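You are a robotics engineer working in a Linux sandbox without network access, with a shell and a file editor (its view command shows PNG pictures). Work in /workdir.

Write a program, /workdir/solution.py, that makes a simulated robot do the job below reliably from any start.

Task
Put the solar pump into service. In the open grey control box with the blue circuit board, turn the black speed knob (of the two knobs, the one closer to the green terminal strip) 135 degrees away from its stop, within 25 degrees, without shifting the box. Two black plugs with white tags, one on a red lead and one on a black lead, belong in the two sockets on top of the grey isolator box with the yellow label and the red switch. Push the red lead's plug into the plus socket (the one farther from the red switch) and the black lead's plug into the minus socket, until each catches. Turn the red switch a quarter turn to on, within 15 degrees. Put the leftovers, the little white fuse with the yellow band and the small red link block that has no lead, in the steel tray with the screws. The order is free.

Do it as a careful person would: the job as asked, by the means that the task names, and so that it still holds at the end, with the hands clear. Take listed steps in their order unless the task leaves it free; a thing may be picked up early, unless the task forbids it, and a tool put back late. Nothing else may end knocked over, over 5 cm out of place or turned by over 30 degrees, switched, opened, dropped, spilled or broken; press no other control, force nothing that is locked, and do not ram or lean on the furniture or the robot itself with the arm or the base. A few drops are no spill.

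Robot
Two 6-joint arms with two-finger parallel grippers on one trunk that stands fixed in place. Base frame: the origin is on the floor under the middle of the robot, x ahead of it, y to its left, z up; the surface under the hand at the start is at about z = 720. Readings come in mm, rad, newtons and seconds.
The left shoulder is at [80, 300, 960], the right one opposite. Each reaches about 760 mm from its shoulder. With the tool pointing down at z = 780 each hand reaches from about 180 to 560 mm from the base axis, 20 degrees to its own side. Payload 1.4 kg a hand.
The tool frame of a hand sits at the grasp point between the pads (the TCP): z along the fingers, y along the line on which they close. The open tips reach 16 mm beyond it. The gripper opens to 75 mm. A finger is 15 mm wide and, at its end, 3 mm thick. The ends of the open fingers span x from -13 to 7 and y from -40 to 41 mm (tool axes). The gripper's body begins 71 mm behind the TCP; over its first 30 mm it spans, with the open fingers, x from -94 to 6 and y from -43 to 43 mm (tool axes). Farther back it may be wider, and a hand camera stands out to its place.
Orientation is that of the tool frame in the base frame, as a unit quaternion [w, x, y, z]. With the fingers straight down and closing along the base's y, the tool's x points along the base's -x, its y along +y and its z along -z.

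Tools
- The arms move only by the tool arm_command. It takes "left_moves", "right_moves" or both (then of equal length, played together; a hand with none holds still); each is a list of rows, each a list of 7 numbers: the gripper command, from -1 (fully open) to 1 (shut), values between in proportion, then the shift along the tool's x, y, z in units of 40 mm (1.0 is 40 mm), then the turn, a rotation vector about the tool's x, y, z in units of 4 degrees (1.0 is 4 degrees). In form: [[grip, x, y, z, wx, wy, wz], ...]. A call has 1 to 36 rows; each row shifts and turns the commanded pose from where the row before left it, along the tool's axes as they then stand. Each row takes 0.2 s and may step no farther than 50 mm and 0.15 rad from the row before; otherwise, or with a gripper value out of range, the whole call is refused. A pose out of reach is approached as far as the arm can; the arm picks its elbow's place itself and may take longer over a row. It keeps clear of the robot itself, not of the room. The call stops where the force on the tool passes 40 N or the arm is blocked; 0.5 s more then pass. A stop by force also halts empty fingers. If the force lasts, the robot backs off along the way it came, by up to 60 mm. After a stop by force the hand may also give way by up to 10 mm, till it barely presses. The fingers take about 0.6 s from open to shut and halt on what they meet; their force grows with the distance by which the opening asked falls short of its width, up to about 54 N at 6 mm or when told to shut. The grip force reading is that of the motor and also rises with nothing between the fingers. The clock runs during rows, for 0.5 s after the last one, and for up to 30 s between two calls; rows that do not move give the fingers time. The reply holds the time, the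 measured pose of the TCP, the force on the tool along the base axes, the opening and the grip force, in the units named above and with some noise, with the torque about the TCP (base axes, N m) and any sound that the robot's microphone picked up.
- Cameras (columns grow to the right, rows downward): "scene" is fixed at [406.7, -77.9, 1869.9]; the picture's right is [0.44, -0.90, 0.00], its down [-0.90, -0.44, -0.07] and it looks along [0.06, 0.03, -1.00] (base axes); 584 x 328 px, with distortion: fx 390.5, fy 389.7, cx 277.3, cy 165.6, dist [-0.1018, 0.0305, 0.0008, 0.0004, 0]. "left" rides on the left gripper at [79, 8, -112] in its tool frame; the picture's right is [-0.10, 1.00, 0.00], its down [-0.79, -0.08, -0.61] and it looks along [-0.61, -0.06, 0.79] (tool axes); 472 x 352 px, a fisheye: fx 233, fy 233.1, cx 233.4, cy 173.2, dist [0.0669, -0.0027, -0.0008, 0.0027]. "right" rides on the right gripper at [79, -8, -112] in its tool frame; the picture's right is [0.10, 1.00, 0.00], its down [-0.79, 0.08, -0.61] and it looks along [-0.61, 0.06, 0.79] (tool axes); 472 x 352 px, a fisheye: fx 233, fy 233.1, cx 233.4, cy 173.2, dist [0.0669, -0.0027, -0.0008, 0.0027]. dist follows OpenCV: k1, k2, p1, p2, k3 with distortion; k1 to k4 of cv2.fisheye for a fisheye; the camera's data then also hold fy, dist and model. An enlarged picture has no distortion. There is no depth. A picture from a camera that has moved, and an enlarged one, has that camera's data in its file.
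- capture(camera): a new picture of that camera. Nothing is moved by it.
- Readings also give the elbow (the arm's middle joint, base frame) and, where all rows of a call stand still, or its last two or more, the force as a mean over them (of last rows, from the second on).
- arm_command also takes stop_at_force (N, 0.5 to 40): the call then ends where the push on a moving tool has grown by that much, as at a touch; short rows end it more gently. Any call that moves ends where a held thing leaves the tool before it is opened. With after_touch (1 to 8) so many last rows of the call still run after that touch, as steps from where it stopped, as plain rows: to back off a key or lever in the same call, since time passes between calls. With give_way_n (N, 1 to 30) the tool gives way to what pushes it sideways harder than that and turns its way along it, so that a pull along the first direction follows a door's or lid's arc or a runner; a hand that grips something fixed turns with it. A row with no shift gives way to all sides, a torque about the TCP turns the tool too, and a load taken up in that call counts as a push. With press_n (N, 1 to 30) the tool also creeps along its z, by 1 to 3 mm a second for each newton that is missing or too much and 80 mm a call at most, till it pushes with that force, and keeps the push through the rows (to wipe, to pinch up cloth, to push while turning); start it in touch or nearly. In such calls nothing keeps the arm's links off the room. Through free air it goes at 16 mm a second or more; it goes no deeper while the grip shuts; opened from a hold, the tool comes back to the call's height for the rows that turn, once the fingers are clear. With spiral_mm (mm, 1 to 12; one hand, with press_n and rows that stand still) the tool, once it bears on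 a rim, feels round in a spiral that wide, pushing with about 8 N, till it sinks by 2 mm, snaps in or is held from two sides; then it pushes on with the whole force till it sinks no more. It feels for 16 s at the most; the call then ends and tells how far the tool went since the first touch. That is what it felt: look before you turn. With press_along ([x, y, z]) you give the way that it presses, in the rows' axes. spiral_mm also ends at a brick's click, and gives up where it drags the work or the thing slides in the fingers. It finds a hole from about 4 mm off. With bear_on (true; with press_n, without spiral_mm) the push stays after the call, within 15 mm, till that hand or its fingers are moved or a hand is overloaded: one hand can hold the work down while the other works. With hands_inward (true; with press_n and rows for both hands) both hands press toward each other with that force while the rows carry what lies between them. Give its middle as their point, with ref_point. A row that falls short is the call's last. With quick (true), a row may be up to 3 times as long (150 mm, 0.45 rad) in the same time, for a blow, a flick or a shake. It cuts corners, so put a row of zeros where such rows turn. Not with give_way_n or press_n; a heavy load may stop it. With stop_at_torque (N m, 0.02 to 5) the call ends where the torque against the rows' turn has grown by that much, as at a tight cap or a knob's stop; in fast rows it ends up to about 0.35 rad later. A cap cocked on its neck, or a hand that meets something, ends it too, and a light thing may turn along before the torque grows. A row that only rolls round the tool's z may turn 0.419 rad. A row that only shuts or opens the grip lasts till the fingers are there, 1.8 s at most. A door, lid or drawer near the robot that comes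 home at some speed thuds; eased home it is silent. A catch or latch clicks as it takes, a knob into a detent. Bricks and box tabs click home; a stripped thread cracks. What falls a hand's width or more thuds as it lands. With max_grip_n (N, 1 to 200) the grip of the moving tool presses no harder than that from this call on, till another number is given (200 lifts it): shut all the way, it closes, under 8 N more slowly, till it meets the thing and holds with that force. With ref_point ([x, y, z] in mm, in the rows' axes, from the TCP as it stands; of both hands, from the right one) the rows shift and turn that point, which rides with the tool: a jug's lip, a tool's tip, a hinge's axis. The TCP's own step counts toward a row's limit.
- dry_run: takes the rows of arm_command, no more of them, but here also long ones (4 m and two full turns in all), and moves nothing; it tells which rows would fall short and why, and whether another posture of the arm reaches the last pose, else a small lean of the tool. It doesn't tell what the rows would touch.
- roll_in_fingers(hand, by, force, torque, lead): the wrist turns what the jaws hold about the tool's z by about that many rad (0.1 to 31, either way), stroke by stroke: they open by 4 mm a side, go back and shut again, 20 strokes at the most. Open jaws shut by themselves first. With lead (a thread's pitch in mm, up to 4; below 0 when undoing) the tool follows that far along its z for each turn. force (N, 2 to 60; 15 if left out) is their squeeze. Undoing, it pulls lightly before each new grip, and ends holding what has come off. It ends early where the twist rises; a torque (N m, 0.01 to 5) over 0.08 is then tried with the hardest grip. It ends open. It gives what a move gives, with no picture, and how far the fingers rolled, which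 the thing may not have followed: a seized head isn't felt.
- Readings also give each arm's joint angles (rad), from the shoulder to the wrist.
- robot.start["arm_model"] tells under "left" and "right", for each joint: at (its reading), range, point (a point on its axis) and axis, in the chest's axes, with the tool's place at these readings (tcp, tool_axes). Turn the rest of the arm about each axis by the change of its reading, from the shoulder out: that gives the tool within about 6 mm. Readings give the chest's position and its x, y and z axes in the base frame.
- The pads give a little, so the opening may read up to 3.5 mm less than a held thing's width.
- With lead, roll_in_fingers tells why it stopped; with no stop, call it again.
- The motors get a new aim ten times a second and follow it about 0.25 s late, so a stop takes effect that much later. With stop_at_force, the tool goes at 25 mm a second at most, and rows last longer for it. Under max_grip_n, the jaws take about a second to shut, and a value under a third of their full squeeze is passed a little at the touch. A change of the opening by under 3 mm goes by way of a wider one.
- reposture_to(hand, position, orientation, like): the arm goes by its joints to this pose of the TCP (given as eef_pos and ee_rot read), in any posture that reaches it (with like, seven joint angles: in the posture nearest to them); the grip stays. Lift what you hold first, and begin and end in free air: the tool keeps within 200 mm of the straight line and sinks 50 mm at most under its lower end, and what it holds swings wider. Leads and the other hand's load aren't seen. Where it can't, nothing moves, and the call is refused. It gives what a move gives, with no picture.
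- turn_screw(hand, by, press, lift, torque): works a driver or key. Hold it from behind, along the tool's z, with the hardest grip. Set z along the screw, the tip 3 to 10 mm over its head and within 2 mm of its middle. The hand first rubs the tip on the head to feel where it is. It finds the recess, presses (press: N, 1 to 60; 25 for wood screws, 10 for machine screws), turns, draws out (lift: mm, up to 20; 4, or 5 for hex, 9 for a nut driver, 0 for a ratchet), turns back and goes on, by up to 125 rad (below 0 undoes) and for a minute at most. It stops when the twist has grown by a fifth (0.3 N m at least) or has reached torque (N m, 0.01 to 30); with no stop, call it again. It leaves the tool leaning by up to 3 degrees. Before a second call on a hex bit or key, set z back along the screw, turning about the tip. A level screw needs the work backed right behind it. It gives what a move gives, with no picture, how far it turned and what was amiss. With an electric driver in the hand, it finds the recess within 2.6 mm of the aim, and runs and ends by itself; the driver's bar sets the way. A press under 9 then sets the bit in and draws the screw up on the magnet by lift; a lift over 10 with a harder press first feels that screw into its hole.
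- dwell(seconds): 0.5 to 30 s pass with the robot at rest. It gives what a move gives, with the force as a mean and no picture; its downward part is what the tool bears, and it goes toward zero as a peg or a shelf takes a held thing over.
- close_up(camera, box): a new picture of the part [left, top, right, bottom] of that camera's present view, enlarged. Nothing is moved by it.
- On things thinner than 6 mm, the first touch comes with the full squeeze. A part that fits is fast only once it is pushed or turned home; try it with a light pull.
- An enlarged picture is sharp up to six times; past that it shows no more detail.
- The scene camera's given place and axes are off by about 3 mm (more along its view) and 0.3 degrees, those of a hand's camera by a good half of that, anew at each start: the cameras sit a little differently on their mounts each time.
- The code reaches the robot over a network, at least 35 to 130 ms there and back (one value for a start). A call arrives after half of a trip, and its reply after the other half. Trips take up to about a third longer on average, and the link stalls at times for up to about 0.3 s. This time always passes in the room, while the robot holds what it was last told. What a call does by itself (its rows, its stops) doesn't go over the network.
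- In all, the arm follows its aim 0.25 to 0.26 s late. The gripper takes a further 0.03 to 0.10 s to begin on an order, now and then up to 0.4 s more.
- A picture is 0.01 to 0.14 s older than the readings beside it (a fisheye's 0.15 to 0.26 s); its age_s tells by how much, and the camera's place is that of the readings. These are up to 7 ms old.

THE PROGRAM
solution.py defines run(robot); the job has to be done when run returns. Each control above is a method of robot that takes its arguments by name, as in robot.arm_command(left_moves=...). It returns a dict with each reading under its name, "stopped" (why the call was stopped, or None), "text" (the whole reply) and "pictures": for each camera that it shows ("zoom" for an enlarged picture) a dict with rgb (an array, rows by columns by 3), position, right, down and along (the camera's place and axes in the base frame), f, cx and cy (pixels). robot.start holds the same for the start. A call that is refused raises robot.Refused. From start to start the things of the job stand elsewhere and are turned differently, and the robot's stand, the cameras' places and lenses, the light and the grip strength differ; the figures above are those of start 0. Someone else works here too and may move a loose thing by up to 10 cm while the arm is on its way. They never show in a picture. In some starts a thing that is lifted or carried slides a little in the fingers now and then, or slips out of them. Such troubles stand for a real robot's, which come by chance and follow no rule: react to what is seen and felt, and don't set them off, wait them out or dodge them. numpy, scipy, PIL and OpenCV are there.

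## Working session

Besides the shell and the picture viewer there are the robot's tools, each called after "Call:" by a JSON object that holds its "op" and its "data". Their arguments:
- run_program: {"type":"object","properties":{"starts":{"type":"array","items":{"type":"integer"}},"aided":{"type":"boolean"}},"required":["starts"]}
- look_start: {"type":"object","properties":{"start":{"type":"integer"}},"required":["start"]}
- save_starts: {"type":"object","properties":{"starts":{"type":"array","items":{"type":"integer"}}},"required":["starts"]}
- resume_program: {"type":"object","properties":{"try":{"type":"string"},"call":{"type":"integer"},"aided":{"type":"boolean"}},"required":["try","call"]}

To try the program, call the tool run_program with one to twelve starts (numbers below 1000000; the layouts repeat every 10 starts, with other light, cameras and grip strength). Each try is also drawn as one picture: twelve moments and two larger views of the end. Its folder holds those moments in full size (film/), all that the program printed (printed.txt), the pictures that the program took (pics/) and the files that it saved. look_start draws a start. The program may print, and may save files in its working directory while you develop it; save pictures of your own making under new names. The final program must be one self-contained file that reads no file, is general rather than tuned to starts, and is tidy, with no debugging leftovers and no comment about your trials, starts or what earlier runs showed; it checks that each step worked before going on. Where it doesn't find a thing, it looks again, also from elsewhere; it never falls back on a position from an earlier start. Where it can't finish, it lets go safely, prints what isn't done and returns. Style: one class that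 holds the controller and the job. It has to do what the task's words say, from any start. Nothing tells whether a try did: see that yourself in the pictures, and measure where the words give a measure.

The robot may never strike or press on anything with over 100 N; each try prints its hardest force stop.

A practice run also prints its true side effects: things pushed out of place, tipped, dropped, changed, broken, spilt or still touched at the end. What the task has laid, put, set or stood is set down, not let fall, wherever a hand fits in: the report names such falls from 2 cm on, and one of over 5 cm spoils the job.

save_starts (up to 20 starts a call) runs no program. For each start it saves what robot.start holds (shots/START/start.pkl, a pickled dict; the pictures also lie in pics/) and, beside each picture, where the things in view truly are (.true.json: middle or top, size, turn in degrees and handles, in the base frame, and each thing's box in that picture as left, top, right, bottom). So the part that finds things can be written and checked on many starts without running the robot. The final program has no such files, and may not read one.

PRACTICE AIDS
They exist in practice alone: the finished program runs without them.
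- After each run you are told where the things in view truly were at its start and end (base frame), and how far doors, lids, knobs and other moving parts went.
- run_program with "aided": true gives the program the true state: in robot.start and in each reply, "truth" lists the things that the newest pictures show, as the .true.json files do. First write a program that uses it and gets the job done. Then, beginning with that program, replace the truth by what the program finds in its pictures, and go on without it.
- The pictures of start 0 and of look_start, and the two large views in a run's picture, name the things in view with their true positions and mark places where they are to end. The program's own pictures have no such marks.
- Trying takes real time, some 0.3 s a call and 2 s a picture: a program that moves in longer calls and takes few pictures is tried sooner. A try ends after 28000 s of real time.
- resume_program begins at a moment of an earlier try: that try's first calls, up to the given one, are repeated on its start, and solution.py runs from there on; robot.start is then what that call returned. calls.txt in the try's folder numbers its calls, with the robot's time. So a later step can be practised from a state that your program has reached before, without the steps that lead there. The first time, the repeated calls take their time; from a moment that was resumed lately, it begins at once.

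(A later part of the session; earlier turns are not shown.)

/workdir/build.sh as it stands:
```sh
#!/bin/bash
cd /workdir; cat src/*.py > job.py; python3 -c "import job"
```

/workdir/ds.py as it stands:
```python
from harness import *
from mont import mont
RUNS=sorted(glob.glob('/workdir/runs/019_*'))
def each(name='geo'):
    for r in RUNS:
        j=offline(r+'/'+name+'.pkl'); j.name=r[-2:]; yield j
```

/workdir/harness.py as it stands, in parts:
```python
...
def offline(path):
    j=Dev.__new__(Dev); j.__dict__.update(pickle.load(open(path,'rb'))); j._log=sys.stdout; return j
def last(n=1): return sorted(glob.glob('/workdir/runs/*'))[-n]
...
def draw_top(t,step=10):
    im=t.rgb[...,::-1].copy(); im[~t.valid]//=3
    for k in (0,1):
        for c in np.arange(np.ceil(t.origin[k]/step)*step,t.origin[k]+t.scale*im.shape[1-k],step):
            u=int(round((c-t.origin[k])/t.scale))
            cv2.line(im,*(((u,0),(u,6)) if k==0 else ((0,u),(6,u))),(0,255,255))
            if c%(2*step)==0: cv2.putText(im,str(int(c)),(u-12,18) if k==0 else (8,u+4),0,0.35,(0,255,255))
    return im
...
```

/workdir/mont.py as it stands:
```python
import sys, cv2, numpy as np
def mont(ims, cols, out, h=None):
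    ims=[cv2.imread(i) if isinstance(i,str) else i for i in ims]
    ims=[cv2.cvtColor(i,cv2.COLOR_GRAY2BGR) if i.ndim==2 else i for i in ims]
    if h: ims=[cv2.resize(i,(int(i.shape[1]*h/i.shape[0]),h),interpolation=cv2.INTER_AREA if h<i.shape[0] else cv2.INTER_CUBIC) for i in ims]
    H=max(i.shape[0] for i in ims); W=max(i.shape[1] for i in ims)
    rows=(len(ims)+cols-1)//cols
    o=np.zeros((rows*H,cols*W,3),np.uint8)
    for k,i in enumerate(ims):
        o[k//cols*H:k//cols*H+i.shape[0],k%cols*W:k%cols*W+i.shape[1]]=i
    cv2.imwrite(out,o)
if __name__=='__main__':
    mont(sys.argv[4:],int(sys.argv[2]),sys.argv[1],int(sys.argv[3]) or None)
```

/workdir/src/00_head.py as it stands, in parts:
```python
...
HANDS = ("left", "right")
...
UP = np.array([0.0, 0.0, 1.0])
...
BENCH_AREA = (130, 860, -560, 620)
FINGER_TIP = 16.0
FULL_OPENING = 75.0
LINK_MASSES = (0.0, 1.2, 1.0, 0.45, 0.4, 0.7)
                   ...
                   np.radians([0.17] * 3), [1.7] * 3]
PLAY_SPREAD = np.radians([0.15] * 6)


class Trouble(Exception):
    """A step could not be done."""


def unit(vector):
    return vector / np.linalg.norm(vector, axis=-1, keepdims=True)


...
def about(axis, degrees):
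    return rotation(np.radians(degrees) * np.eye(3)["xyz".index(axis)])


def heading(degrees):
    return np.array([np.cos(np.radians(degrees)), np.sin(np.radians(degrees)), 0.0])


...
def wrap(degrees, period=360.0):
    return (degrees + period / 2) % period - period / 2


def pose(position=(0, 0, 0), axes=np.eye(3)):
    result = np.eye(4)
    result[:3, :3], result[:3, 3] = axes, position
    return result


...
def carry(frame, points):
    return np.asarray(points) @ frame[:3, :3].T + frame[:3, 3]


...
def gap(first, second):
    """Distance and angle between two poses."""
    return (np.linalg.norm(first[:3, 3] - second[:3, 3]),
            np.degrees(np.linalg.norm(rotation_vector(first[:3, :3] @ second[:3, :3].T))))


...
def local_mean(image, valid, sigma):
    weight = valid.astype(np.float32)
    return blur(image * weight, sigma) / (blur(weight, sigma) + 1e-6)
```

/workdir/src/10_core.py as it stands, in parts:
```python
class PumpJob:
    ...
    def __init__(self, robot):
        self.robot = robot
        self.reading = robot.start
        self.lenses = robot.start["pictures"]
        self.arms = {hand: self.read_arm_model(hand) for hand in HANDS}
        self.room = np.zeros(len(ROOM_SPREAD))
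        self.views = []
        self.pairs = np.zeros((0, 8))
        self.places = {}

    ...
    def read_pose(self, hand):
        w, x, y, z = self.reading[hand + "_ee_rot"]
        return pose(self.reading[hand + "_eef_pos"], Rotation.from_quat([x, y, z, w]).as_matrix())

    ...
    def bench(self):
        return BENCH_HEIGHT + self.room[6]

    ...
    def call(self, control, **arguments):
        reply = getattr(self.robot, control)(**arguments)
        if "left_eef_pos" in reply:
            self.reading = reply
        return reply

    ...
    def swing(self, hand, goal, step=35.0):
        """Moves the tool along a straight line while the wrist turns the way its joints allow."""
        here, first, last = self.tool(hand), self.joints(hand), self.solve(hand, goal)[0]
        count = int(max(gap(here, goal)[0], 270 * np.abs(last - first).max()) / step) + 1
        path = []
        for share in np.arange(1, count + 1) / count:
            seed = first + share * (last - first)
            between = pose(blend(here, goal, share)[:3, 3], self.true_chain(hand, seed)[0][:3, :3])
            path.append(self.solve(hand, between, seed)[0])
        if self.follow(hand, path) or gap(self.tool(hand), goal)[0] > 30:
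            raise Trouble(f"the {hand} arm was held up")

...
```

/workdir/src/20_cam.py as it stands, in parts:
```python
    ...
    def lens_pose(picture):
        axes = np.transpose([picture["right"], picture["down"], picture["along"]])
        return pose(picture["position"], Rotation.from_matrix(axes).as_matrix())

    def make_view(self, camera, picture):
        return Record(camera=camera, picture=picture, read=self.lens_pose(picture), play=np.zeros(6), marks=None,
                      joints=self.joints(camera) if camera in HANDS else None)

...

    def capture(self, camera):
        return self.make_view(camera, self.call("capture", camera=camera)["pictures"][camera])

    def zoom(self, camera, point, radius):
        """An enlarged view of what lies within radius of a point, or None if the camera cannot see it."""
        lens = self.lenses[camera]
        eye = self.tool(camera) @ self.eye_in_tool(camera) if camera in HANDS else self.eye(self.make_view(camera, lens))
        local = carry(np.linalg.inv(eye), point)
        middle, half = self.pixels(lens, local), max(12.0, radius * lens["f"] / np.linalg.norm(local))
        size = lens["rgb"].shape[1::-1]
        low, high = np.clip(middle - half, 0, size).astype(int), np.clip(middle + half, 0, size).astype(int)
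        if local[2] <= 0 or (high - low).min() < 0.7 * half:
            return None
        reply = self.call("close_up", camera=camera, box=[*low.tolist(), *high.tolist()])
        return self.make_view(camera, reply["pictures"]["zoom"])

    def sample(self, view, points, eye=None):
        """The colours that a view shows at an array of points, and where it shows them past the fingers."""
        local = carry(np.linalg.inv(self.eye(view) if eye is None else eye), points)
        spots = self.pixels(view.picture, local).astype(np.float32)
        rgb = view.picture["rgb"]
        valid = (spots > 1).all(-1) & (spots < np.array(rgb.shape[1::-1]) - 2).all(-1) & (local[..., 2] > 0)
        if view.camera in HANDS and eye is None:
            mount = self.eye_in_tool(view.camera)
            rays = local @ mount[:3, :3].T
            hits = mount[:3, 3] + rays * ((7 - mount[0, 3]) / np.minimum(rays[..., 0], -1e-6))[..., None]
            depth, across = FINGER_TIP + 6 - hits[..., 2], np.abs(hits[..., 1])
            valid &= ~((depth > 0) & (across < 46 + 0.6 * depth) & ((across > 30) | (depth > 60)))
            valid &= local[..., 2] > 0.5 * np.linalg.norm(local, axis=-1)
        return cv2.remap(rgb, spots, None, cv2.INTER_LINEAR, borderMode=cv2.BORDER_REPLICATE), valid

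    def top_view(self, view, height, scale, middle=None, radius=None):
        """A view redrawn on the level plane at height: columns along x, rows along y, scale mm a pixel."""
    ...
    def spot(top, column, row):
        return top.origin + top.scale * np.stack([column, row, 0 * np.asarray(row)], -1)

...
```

View /workdir/v/a.png

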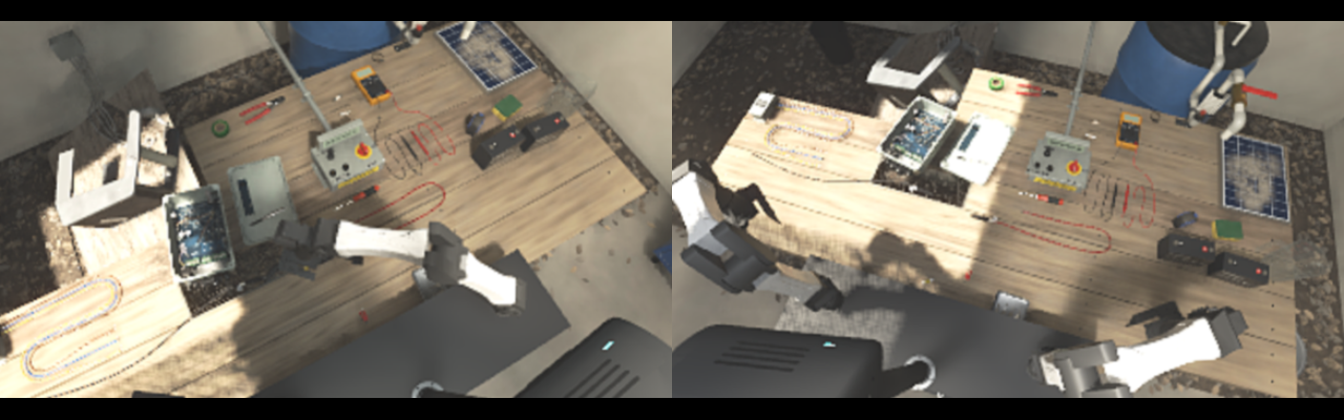

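```bash
cd /workdir && cat > an4.py <<'EOF'
from ds import *
ims=[]
for j in each():
    if j.name in ('17','15','12'):
        v=j.allviews[0]; v=j.make_view.__func__.__get__(j) if 0 else Record(camera='scene',picture=j.lenses['scene'],read=j.lens_pose(j.lenses['scene']))
        print(j.name,j.eye(v)[:3,3], j.arms['right'].points[:2], j.arms['right'].limits.tolist())
        t=j.top_view(v,720,1.0,np.array([150,-180.]),150); ims.append(draw_top(t,20))
        if j.name=='17':
            v=j.shots['tray'][0]; t=j.top_view(v,720,1.0,np.array([150,-180.]),150); ims.append(draw_top(t,20))
mont(ims,4,'v/a.png')
EOF
python3 an4.py
```

```text
12 [ 650.2  230.8 1838.6] [[  60.  -300.1  919.4]
 [  80.  -300.2  960.3]] [[-2.58309, 3.01942], [-1.53589, 2.05949], [0.03491, 3.05433], [-1.53589, 1.53589], [0.03491, 3.10669], [-2.05949, 2.05949]]
15 [  76.9 -162.9 1837.5] [[  59.9 -299.9  919.2]
 [  77.7 -290.8  960.1]] [[-2.58309, 3.01942], [-1.53589, 2.05949], [0.03491, 3.05433], [-1.53589, 1.53589], [0.03491, 3.10669], [-2.05949, 2.05949]]
17 [ 143.5  204.8 1905.3] [[  59.7 -300.   919.1]
 [  75.  -287.2  960. ]] [[-2.58309, 3.01942], [-1.53589, 2.05949], [0.03491, 3.05433], [-1.53589, 1.53589], [0.03491, 3.10669], [-2.05949, 2.05949]]
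```

View /workdir/v/a.png

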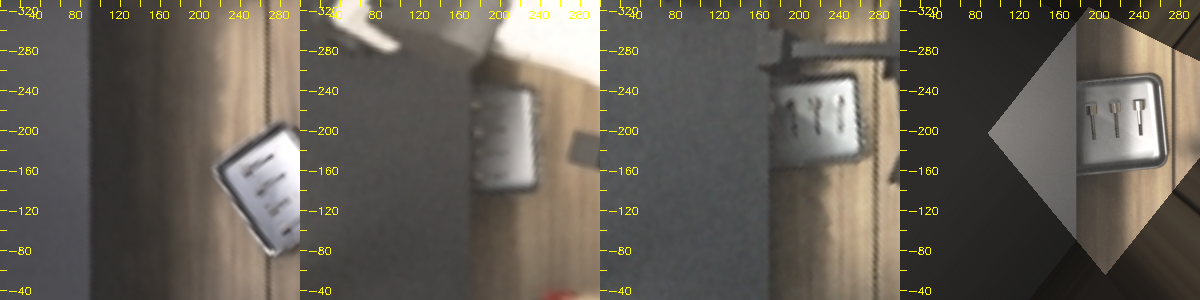

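```bash
cd /workdir && python3 - <<'EOF'
s=open('src/00_head.py').read()
s=s.replace("FINGER_TIP = 16.0\n","STAND_FRONT, STAND_TOP = 170.0, 868.0\nFINGER_TIP = 16.0\n")
s=s.replace('''class Trouble(Exception):
    """A step could not be done."""


''','''# Tints: weights on the logarithms of red, green and blue.
BRIGHT = np.array([1.0, 1.0, 1.0])
WHITE = np.array([-0.5, 1.0, 2.0])
YELLOW = np.array([1.5, 1.5, -3.0])
RED = np.array([3.0, -2.0, -1.0])
GREEN = np.array([-3.0, 6.0, -3.0])
BLUE = np.array([-4.0, 0.0, 4.0])


''').replace("np.radians([0.15] * 6)\n\n\n# Tints","np.radians([0.15] * 6)\n\n# Tints")
s+='''def edge(start, end, height, count=6):
    """Points on a straight edge whose inner side is to its left, each with its outward normal."""
    start, end = np.array([*start, height], float), np.array([*end, height], float)
    points = start + (np.arange(count)[:, None] + 0.5) / count * (end - start)
    return np.hstack([points, np.tile(np.cross(unit(end - start), UP), (count, 1))])


def flanks(first, last, half_width, height, count=6):
    """Both long edges of a bar that lies along x."""
    return np.vstack([edge((first, -half_width), (last, -half_width), height, count),
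                      edge((last, half_width), (first, half_width), height, count)])


def butt(x, half_width, height, facing, count=4):
    """The end of a bar that lies along x."""
    return edge((x, -facing * half_width), (x, facing * half_width), height, count)


def circle(middle, radius, height, first=0, last=360, count=16):
    normals = np.array([heading(first + (i + 0.5) / count * (last - first)) for i in range(count)])
    return np.hstack([np.array([*middle, height]) + radius * normals, normals])


def pattern(seed_tint, seed_size, seed_at, reach, *groups):
    """How a thing looks: groups of edges, each with the tint that is stronger on its inner side. The search
    begins within reach of blobs of seed_tint and seed_size, which lie at seed_at in the thing's frame."""
    sizes = [len(edges) for _, edges in groups]
    return Record(seed_tint=seed_tint, seed_size=seed_size, seed_at=np.array(seed_at, float), reach=reach,
                  edges=np.vstack([edges for _, edges in groups]), members=np.repeat(np.eye(len(sizes)), sizes, 0),
                  tints=np.repeat([tint for tint, _ in groups], sizes, 0))


'''
open('src/00_head.py','w').write(s)
for f in ('src/10_core.py',):
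    t=open(f).read().replace('raise Trouble(','raise RuntimeError('); open(f,'w').write(t)
s=open('src/20_cam.py').read()
s=s.replace('''        if view.camera in HANDS and eye is None:
''','''        if eye is None:
            x, _, z = view.read[:3, 3]
            share = np.clip((z - STAND_TOP) / np.maximum(z - points[..., 2], 1), 0, 1)
            valid &= (x + share * (points[..., 0] - x) > STAND_FRONT) | (share == 0)
        if view.camera in HANDS and eye is None:
''')
s=s.replace('''    def capture(self, camera):
''','''    def hold_still(self, camera):
        """Waits until a hand's camera is at rest, since a picture is older than its readings."""
        for _ in range(6 if camera in HANDS else 0):
            before = self.read_pose(camera)
            self.call("dwell", seconds=0.5)
            if gap(before, self.read_pose(camera))[0] < 0.5:
                break

    def capture(self, camera):
        self.hold_still(camera)
''').replace('''        lens = self.lenses[camera]
        eye = self.tool''','''        self.hold_still(camera)
        lens = self.lenses[camera]
        eye = self.tool''')
open('src/20_cam.py','w').write(s)
EOF
cat > src/05_things.py <<'EOF'
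# The things, each in its own frame: x along it and z up from the bench. A plug's frame sits at its tip.
FUSE = pattern(YELLOW, 4, (0, 0, 7), 3,
               (YELLOW, flanks(-6, 6, 5, 5)), (YELLOW, butt(7.5, 3.5, 9, 1)), (YELLOW, butt(-7.5, 3.5, 9, -1)),
               (WHITE + BLUE, np.vstack([flanks(9, 18, 5, 5, 4), butt(19, 3, 6, 1)])),
               (WHITE + BLUE, np.vstack([flanks(-18, -9, 5, 5, 4), butt(-19, 3, 6, -1)])))
LINK = pattern(RED, 6, (-6, 0, 10), 7,
               (RED, edge((-15, -7.5), (15, -7.5), 9, 8)), (RED, edge((15, 7.5), (-15, 7.5), 9, 8)),
               (RED, butt(-16, 7, 9, -1, 6)),
               (RED, np.vstack([edge((15.5, -7), (15.5, -3.5), 9, 2), edge((15.5, 3.5), (15.5, 7), 9, 2)])),
               (-RED, np.vstack([flanks(0, 14, 2.5, 9, 4), butt(-3, 2, 11, -1, 2)])))
PLUG = pattern(WHITE, 4, (-84, -8, 9), 10,
               (-0.7 * BRIGHT, np.vstack([flanks(-58, -14, 8.3, 8, 10), flanks(-9, -1, 5, 8, 2), butt(0, 4, 8, 1)])),
               (WHITE, edge((-70, 3.2), (-89, 3.2), 8)), (WHITE, edge((-78, -3.2), (-69, -3.2), 8, 3)),
               (WHITE, butt(-68, 2.5, 10, 1, 3)), (WHITE, butt(-90, 2.5, 10, -1, 3)),
               (WHITE, np.vstack([edge((-96, -4), (-96, -17), 8, 4), edge((-95, -18), (-82, -18), 8, 4),
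                                  edge((-81, -17), (-81, -6), 8, 4)])))
TRAY = pattern(WHITE + BLUE, 24, (0, 0, 5), 22,
               *((BRIGHT, side) for side in (edge((-38, -34), (38, -34), 4, 10), edge((38, 34), (-38, 34), 4, 10),
                                             butt(44, 28, 4, 1, 8), butt(-44, 28, 4, -1, 8))),
               (BLUE + 0 * WHITE, np.vstack([flanks(-42, 42, 45, 16, 8), butt(55, 32, 16, 1, 6), butt(-55, 32, 16, -1, 6)])))
ISOLATOR = pattern(RED, 13, (0, 0, 72), 8,
                   (YELLOW, circle((0, 0), 26.5, 65)), (RED, circle((0, 0), 18.5, 68)),
                   (-BRIGHT, circle((-27, 82.5), 12, 64)), (-BRIGHT, circle((-27, 128), 12, 64)))


EOF
cat > src/30_see.py <<'EOF'
    # ---------------------------------------------------------------- finding things

    @staticmethod
    def frame(place):
        """The pose that belongs to a place: x, y, z and turn."""
        return pose(place[:3], about("z", place[3]))

    def likeness(self, thing, view, places, span):
        """How well a view shows a thing at each of some places, from the tints span mm to either side of its edges."""
        points = thing.edges[:, :3] + span * np.array([-1, 1])[:, None, None] * thing.edges[:, 3:]
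        x, y, z = points.reshape(-1, 3).T
        cos, sin = np.cos(np.radians(places[:, 3:])), np.sin(np.radians(places[:, 3:]))
        rgb, valid = self.sample(view, places[:, None, :3] + np.dstack([cos * x - sin * y, sin * x + cos * y, 0 * cos + z]))
        inner, outer = np.split(np.log(rgb + np.float32(12)), 2, axis=1)
        valid = np.logical_and(*np.split(valid, 2, axis=1))
        steps = np.sum((inner - outer) * thing.tints, -1)
        steps = valid * steps / np.sqrt(0.6 + steps ** 2)
        groups = (steps @ thing.members + 0.03) / (valid @ thing.members + 0.1)
        return groups.mean(1) - 0.7 * groups.std(1)

    def fit(self, thing, views, place, spread, pivot=(0, 0, 0), count=300, finest=1.2):
        """The place near a given one at which some views show a thing best, and how well they do."""
        place, spread, pivot = np.array(place, float), np.array(spread, float), complex(*pivot[:2])
        for step in range(7):
            places = place + spread * self.random.uniform(-1, 1, (count if step == 0 else 150, 4))
            places[0] = place
            swing = pivot * (np.exp(1j * np.radians(place[3])) - np.exp(1j * np.radians(places[:, 3])))
            places[:, :2] += np.c_[swing.real, swing.imag]
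            span = np.clip(0.4 * spread[0], finest, max(finest, 0.2 * thing.seed_size + 1.2))
            scores = np.mean([self.likeness(thing, view, places, span) for view in views], 0)
            place, spread = places[scores.argmax()], np.minimum(0.55 * spread, [9, 9, 9, 14])
        return place, scores.max()

    def blobs(self, top, tint, size, count):
        """The places in a top view where a tint stands out most from its surroundings."""
        layer, size = top.log @ tint.astype(np.float32), size / top.scale
        strength = (local_mean(layer, top.valid, size) - local_mean(layer, top.valid, 2.2 * size)) * top.valid
        rows, columns = np.nonzero((strength == cv2.dilate(strength, np.ones((2 * int(size) + 3,) * 2))) & (strength > 0))
        best = np.argsort(-strength[rows, columns])[:count]
        return self.spot(top, columns[best], rows[best])

    def sightings(self, thing, views, middle=None, radius=None):
        """The places at which views may show a thing, with their scores, the best first."""
        found = []
        for view in filter(None, views):
            sharp = view.picture["f"] / (view.read[2, 3] - self.bench)
            top = self.top_view(view, self.bench + thing.seed_at[2], max(1.0, thing.seed_size / 4), middle, radius)
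            for seed in self.blobs(top, thing.seed_tint, thing.seed_size, 5) if top else []:
                place, score = self.fit(thing, [view], [*(seed - thing.seed_at)[:2], self.bench, 0],
                                        [thing.reach, thing.reach, 0, 180], thing.seed_at, 1500, max(1.2, 1.3 / sharp))
                found.append(Record(place=place, score=score, view=view))
        return sorted(found, key=lambda sighting: -sighting.score)

EOF
sed -i 's/        self.places = {}/        self.random = np.random.default_rng(0)/' src/10_core.py
cat >> harness.py <<'EOF'
Trouble=RuntimeError
EOF
sed -i 's/j._log=sys.stdout; return j/j._log=sys.stdout; j.random=np.random.default_rng(0); return j/' harness.py
./build.sh && cat > an5.py <<'EOF'
from ds import *
N={'fuse':('yellow-banded suspect fuse',FUSE),'link':('tank sensor link',LINK),'plus':('plus array plug',PLUG),'minus':('minus array plug',PLUG),'tray':('screw tray',TRAY),'switch':('isolator switch',ISOLATOR)}
def true_place(j,k):
    t=j.truth[N[k][0]]; c=np.array(t['centre'],float); y=t.get('yaw') or 0
    if k in('plus','minus'): y+=90; c=c+45*heading(y)+4.3*heading(y+90)
    if k in('link','tray'): y+=90
    return np.r_[c[:2],j.bench,y]
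def draw(j,thing,v,place,r,px=170):
    c=carry(j.frame(place),thing.edges[:,:3].mean(0)); t=j.top_view(v,c[2],2*r/px,c,r); im=t.rgb[:px,:px,::-1].copy()
    P=carry(j.frame(place),thing.edges[:,:3]); P=t.eye+(P-t.eye)*((c[2]-t.eye[2])/(P[:,2]-t.eye[2]))[:,None]
    for p in P: cv2.circle(im,tuple(((p-t.origin)[:2]/t.scale).round().astype(int).tolist()),1,(0,255,0),-1)
    return im
if __name__=='__main__':
    ims={k:[] for k in N if k!='switch'}
    for j in each():
        out=[]
        for k in ims:
            v=j.shots[k][0]; tp=true_place(j,k); s=j.sightings(N[k][1],[v])[0]; d=s.place-tp; d[3]=wrap(d[3],180 if k in('fuse','tray') else 360)
            out.append(f'{k} {s.score:.2f} {d[[0,1,3]]}'); ims[k].append(draw(j,N[k][1],v,s.place,{'fuse':24,'link':24,'tray':75}.get(k,58),250))
        print(j.name,*out)
    mont([ims[k][i] for i in (0,4) for k in ims],5,'v/a.png')
EOF
time python3 an5.py
```

```text
10 fuse 0.90 [0.2 2.3 0.8] link 0.90 [1.9 0.9 0.5] plus 0.70 [-4.3  1.  -0.8] minus 0.39 [31.   5.7 24. ] tray 0.22 [ 4.6 -1.7  6. ]
12 fuse 0.85 [-3.1  3.9  0.7] link 0.90 [-3.5  3.8 -0.2] plus 0.73 [-1.7  6.5 -1.2] minus 0.42 [140.2 -45.6  75.3] tray 0.18 [-1.5 -0.6  5.6]
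13 fuse 0.71 [-4.1 -3.9  0.9] link 0.89 [ 1.5  0.9 -0.2] plus 0.47 [ -5.6 122.5   3.5] minus 0.53 [108.3 -94.   68.1] tray 0.16 [17.1 25.1 -3.7]
14 fuse 0.87 [-2.   6.6 -1. ] link 0.91 [-1.   4.4  0.2] plus 0.80 [ 1.7  8.4 -0.9] minus 0.48 [ 7.2 -3.7  3.9] tray 0.25 [4.  2.9 8.2]
15 fuse 0.64 [-8.2 -1.5 -0.9] link 0.90 [-6.7 -3.   0.3] plus 0.81 [-4.7  2.2 -0.3] minus 0.49 [-15.2  -2.9  -6.2] tray 0.21 [ 3.1 -3.3 -7.3]
16 fuse 0.77 [-8.1 -2.4  0.5] link 0.85 [-8.1 -2.5 -0.4] plus 0.49 [-4.9  2.4 -2.5] minus 0.38 [  50.  -122.7    2.8] tray 0.20 [-5.3 -3.8  8.5]
17 fuse 0.77 [2.  4.5 1.6] link 0.86 [-1.1 -0.8  0.7] plus 0.77 [ 3.   6.  -0.4] minus 0.64 [ 0.7 -2.1  0.6] tray 0.30 [ 9.9 -1.4 -3.6]
18 fuse 0.73 [-2.3  6.8  0.7] link 0.90 [-2.   0.8  0.8] plus 0.75 [ 0.9  8.4 -0.3] minus 0.49 [ 5.6 -1.4  5.5] tray 0.25 [ 5.7  2.4 11.2]
19 fuse 0.58 [-9.4  0.9 -3.2] link 0.85 [-9.2  0.4  0.1] plus 0.82 [-7.   4.5 -0.2] minus 0.44 [  73.6   61.7 -175.3] tray 0.17 [-1.2 -2.1 -1.5]
real	0m7.136s
user	0m7.055s
sys	0m0.405s
```

View /workdir/v/a.png

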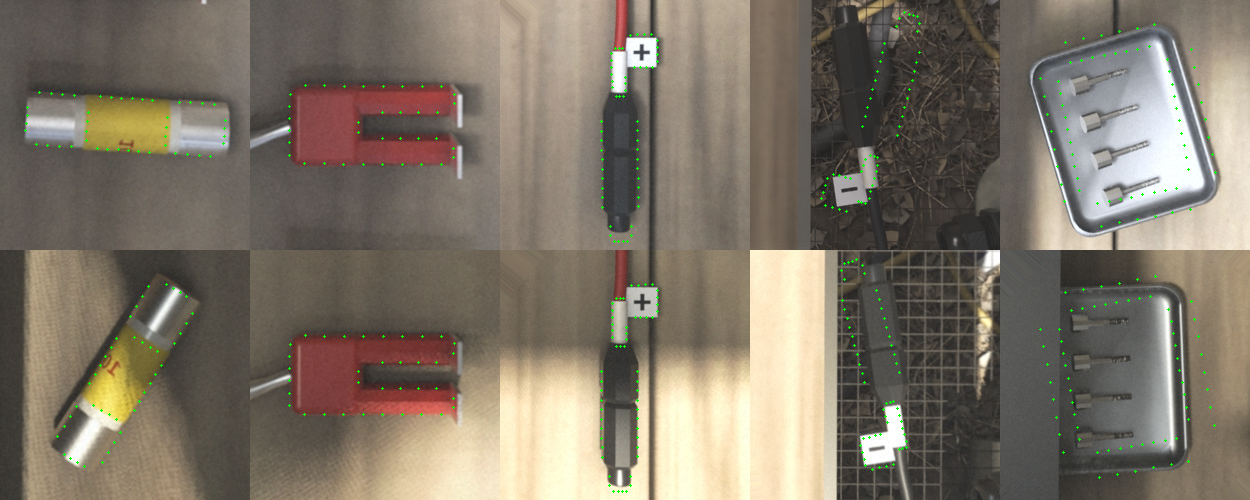

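```bash
cd /workdir && cat > an6.py <<'EOF'
from an5 import *
def rect(j,v,place,z,x0,x1,y0,y1,s):
    x,y=np.meshgrid(np.arange(x0,x1,s),np.arange(y0,y1,s)); P=carry(j.frame(place),np.dstack([x,y,0*x+z]))
    return j.sample(v,P)[0][...,::-1].astype(float)
def grid(im,x0,y0,s,step=10):
    im=np.clip(im,0,255).astype(np.uint8).copy()
    for c in np.arange(np.ceil(x0/step)*step,x0+s*im.shape[1],step):
        u=int(round((c-x0)/s)); im[::4,min(u,im.shape[1]-1)]=(0,255,255); cv2.putText(im,str(int(c)),(u+2,10),0,.35,(0,255,255))
    for c in np.arange(np.ceil(y0/step)*step,y0+s*im.shape[0],step):
        u=int(round((c-y0)/s)); im[min(u,im.shape[0]-1),::4]=(0,255,255); cv2.putText(im,str(int(c)),(2,u-2),0,.35,(0,255,255))
    return im
if __name__=='__main__':
    A=[];B=[]
    for j in each():
        if j.name in('10','12','14','17','18'):
            v=j.shots['plus'][0]; s=j.sightings(PLUG,[v])[0]; A.append(rect(j,v,s.place,8,-105,5,-24,14,.15))
        if j.name in('12','14'):
            v=j.shots['link'][0]; d=j.sightings(LINK,[v])[0].place-true_place(j,'link'); d[3]=0
            B.append(grid(rect(j,j.shots['tray'][0],true_place(j,'tray')+d,10,-65,65,-55,55,.3),-65,-55,.3))
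    a=grid(np.mean(A,0)*1.3,-105,-24,.15); b=np.hstack(B); o=np.zeros((a.shape[0]+b.shape[0],max(a.shape[1],b.shape[1]),3),np.uint8); o[:a.shape[0],:a.shape[1]]=a; o[a.shape[0]:,:b.shape[1]]=b
    cv2.imwrite('v/a.png',o)
EOF
python3 an6.py
```

```text
(no output)
```

View /workdir/v/a.png

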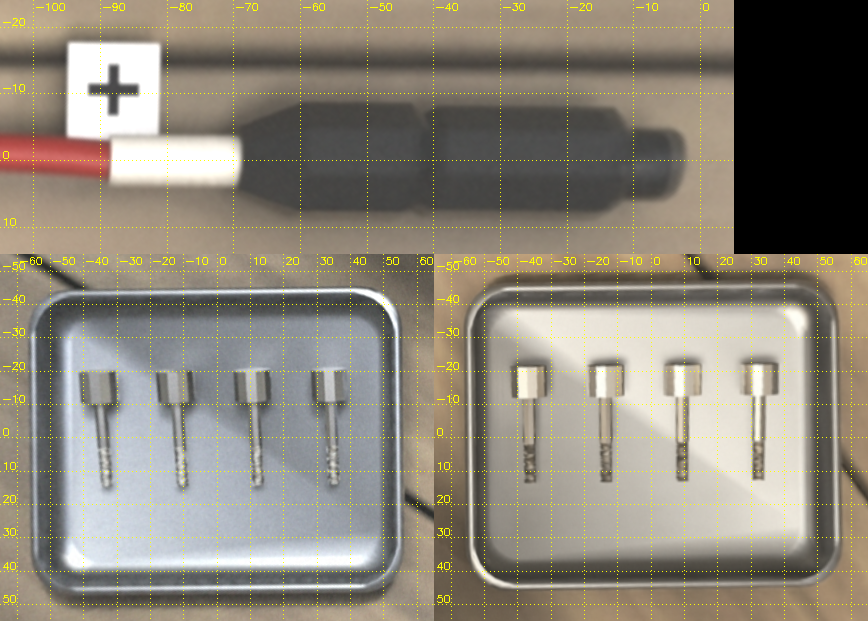

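```bash
cd /workdir && python3 - <<'EOF'
s=open('src/05_things.py').read()
a=s.index('PLUG = '); b=s.index('ISOLATOR = ')
s=s[:a]+'''PLUG = pattern(WHITE, 5, (-84, -8, 8), 5,
               (-0.7 * BRIGHT, np.vstack([flanks(-56, -11, 8.1, 8, 10), flanks(-8, -1, 5, 8, 2), butt(0, 4, 8, 1)])),
               (WHITE, edge((-67, 3.5), (-85, 3.5), 8)), (WHITE, edge((-76, -3.5), (-67, -3.5), 8, 3)),
               (WHITE, butt(-66, 2.5, 10, 1, 3)), (WHITE, butt(-85.5, 2.5, 10, -1, 3)),
               (WHITE, np.vstack([edge((-92, -5), (-92, -17), 8, 4), edge((-91, -17.5), (-79, -17.5), 8, 4),
                                  edge((-78, -17), (-78, -6), 8, 4)])))
TRAY = pattern(WHITE + BLUE, 24, (0, 0, 5), 20,
               *((BRIGHT, side) for side in (edge((-40, -38), (40, -38), 3, 8), edge((40, 38), (-40, 38), 3, 8),
                                             butt(47.5, 30, 3, 1, 6), butt(-47.5, 30, 3, -1, 6))),
               (BLUE + 0.3 * WHITE, np.vstack([flanks(-42, 42, 42, 10, 5), butt(52, 32, 10, 1), butt(-52, 32, 10, -1)])
                * [1, 1, 1, 4, 4, 4]))
'''+s[b:]
open('src/05_things.py','w').write(s)
s=open('src/30_see.py').read()
a=s.index('    def fit('); b=s.index('    def blobs(')
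s=s[:a]+'''    def fit(self, thing, views, place, spread, pivot=(0, 0, 0), count=300, finest=1.2):
        """The place near a given one at which some views show a thing best, and how well they do."""
        best, spread, pivot = np.array([place], float), np.array(spread, float), complex(*pivot[:2])
        for step in range(8):
            parents = best[np.arange(count if step == 0 else 200) % len(best)]
            places = parents + spread * self.random.uniform(-1, 1, parents.shape)
            places[:len(best)] = best
            swing = pivot * (np.exp(1j * np.radians(parents[:, 3])) - np.exp(1j * np.radians(places[:, 3])))
            places[:, :2] += np.c_[swing.real, swing.imag]
            span = max(finest, min(0.6 * spread[0], 3.0))
            scores = np.mean([self.likeness(thing, view, places, span) for view in views], 0)
            best, spread = places[np.argsort(-scores)[:max(1, 8 - 2 * step)]], np.minimum(0.6 * spread, [6, 6, 6, 9])
        return best[0], scores.max()

'''+s[b:]
s=s.replace("thing.seed_at, 1500,","thing.seed_at, int(200 * thing.reach),")
open('src/30_see.py','w').write(s)
s=open('an5.py').read().replace('c+45*heading(y)','c+44*heading(y)'); open('an5.py','w').write(s)
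EOF
./build.sh; time python3 an5.py
```

```text
10 fuse 0.90 [0.2 2.2 0.5] link 0.90 [1.9 0.9 0.3] plus 0.87 [-4.9 -1.8  0.1] minus 0.77 [-0.9  0.2  0.1] tray 0.68 [ 3.8  0.5 -0. ]
12 fuse 0.86 [-3.1  3.8  0.6] link 0.90 [-3.4  3.8  0.1] plus 0.87 [-2.3  4.4 -0.4] minus 0.65 [-3.9 -0.5 -0.3] tray 0.72 [-2.4  2.6 -1. ]
13 fuse 0.71 [-4.2 -4.   0.9] link 0.89 [ 1.5  1.  -0.5] plus 0.71 [-25.7 -17.8   0. ] minus 0.62 [5.9 1.7 5.8] tray 0.40 [14.9 11.4  0.2]
14 fuse 0.87 [-1.9  6.6 -0.8] link 0.91 [-1.   4.4  0.4] plus 0.87 [ 1.2  6.8 -0.6] minus 0.72 [ 0.9 -0.4 -0.2] tray 0.71 [-0.   3.5 -0.3]
15 fuse 0.64 [-8.2 -1.6 -1. ] link 0.90 [-6.7 -3.1  0.3] plus 0.90 [-5.   0.3  0.1] minus 0.59 [-13.9  -1.5  -5.6] tray 0.51 [-6.2 -1.8 -0.5]
16 fuse 0.77 [-8.6 -3.3  0.3] link 0.85 [-8.1 -2.5 -0.4] plus 0.72 [-6.7 -0.9 -0.6] minus 0.65 [-6.8 -3.8  0.3] tray 0.81 [-6.  -3.6 -0.8]
17 fuse 0.77 [2.  4.6 1.4] link 0.86 [-1.1 -0.7  0.6] plus 0.83 [ 2.6  4.3 -0.1] minus 0.68 [ 0.9 -0.3  0.6] tray 0.44 [20.2 -1.8  3.1]
18 fuse 0.73 [-2.4  6.8  1. ] link 0.90 [-2.   0.8  1.1] plus 0.85 [0.5 6.8 0. ] minus 0.66 [-1.7  0.5  0.4] tray 0.54 [2.5 2.8 0.9]
19 fuse 0.58 [-9.3  0.9 -2.8] link 0.85 [-9.3  0.5 -0.5] plus 0.88 [-6.9  2.9 -0.5] minus 0.71 [-7.5  1.  -0.3] tray 0.78 [-6.5 -0.7 -0.7]
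real	0m7.653s
user	0m7.559s
sys	0m0.407s
```

View /workdir/v/a.png

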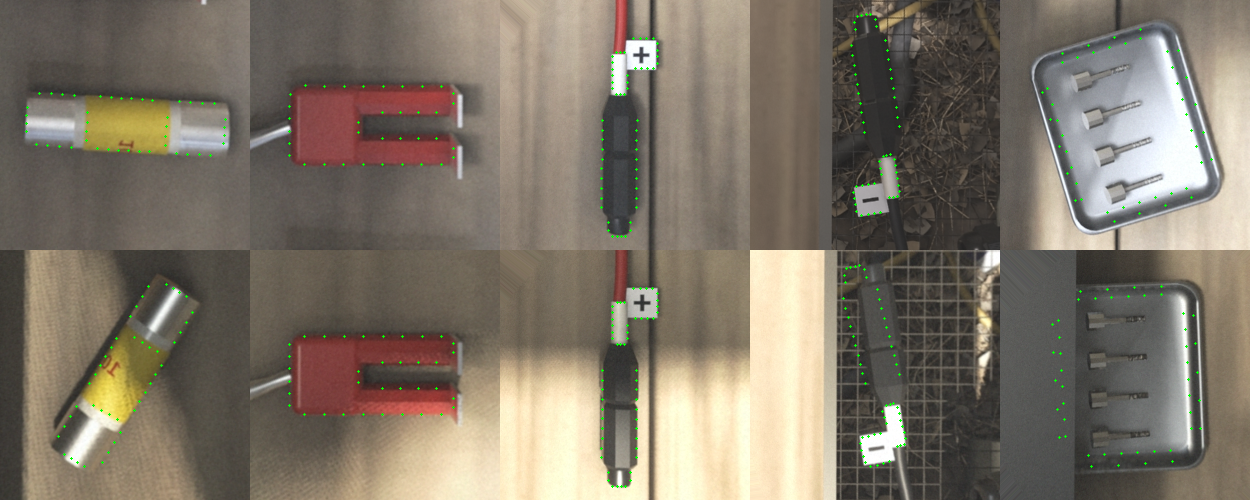

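```bash
cd /workdir && sed -i 's/max(1.2, 1.3 \/ sharp))/max(0.6, 1.3 \/ sharp))/' src/30_see.py && ./build.sh && cat > an7.py <<'EOF'
from an5 import *
kinds=sys.argv[1].split(','); bad=[]
for j in each():
    if len(sys.argv)>2 and j.name not in sys.argv[2]: continue
    out=[]
    for k in kinds:
        t0=time.time(); S=j.sightings(N[k][1],j.views); dt=time.time()-t0
        ks=['plus','minus'] if k=='plus' else [k]; hit=set()
        for kk in ks:
            tp=true_place(j,kk); good=[s for s in S if np.linalg.norm((s.place-tp)[:2])<20]; hit|={id(s) for s in good}
            out.append(f"{kk} "+' '.join(f'{s.view.camera[0]}{s.score*100:.0f}' for s in good[:3]))
        F=[s for s in S if id(s) not in hit]; out.append(f'F{F[0].score*100:.0f},{F[1].score*100:.0f}@{F[0].place[:2].round()} {dt:.0f}s |')
    print(j.name,*out,flush=True)
EOF
(python3 an7.py fuse,link,plus,tray,switch 10,12,13,14 > v/o1.txt &  python3 an7.py fuse,link,plus,tray,switch 15,16,17,18,19 > v/o2.txt; wait); cat v/o1.txt v/o2.txt
```

```text
10 fuse s83 l83 r83 F39,39@[ 557. -265.] 5s | link r73 r64 l63 F43,41@[ 536. -203.] 5s | plus l82 r81 r80 minus l66 s65 l64 F44,41@[ 590. -137.] 7s | tray r74 s66 r60 F42,42@[617. 138.] 14s | switch r66 r61 r56 F30,30@[ 598. -492.] 10s |
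12 fuse l85 r81 l74 F41,38@[ 840. -418.] 6s | link l77 l68 r62 F44,42@[ 753. -196.] 5s | plus l85 l83 r80 minus l71 l65 l56 F55,48@[629. 526.] 7s | tray r84 r77 s69 F46,43@[596. 333.] 14s | switch r64 r50 s48 F44,31@[ 650. -211.] 10s |
13 fuse l85 l71 r68 F43,41@[692. 306.] 5s | link l76 r66 l63 F42,40@[ 543. -215.] 5s | plus l83 l82 r78 minus l62 l61 s58 F52,50@[628. 483.] 7s | tray l80 r79 r76 F54,45@[591. 195.] 12s | switch r63 s60 r50 F32,31@[510. -72.] 9s |
14 fuse l85 l81 r81 F38,37@[ 713. -328.] 6s | link r75 r71 l70 F41,39@[ 684. -491.] 6s | plus r86 l82 r82 minus s77 l70 l68 F48,45@[498. 431.] 7s | tray r69 s69 s65 F45,43@[662. 146.] 12s | switch r59 r58 r54 F28,27@[ 609. -278.] 8s |
15 fuse s78 s74 r68 F39,38@[ 602. -188.] 6s | link s81 s80 r72 F46,44@[454. -78.] 5s | plus r87 s85 s84 minus s50 s49 F59,59@[564. 182.] 7s | tray s55 s53 r52 F50,49@[645. 302.] 14s | switch r58 r55 s52 F31,30@[ 637. -304.] 9s |
16 fuse l82 l77 r77 F44,41@[ 608. -305.] 6s | link r70 l63 s52 F44,43@[ 535. -201.] 5s | plus s89 l76 l75 minus s66 l65 l60 F51,41@[428. 161.] 7s | tray s72 r58 s53 F43,41@[599. 134.] 11s | switch s57 s39 s34 F42,39@[ 647. -287.] 9s |
17 fuse l74 s70 l68 F40,39@[ 684. -268.] 6s | link s81 s80 l67 F43,41@[ 642. -444.] 5s | plus s86 s84 s84 minus s69 s69 l65 F49,48@[423. 158.] 7s | tray r55 s53 s47 F50,46@[566. 336.] 13s | switch r65 s54 s52 F30,30@[ 579. -160.] 10s |
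18 fuse l84 l84 l79 F38,36@[ 678. -224.] 6s | link s84 s84 r73 F43,40@[ 702. -439.] 6s | plus s84 s84 r82 minus s70 s67 l60 F41,39@[649.   8.] 7s | tray r81 s76 r67 F44,43@[638.  99.] 12s | switch r57 s51 r50 F31,31@[ 604. -164.] 9s |
19 fuse r63 r57 s57 F41,41@[ 547. -137.] 6s | link s77 s77 l65 F54,46@[204.  40.] 5s | plus s88 r84 l84 minus l64 l58 s56 F52,51@[743. 251.] 7s | tray r74 s69 s58 F55,52@[459.  62.] 13s | switch r64 s53 r50 F39,31@[ 644. -232.] 9s |
```

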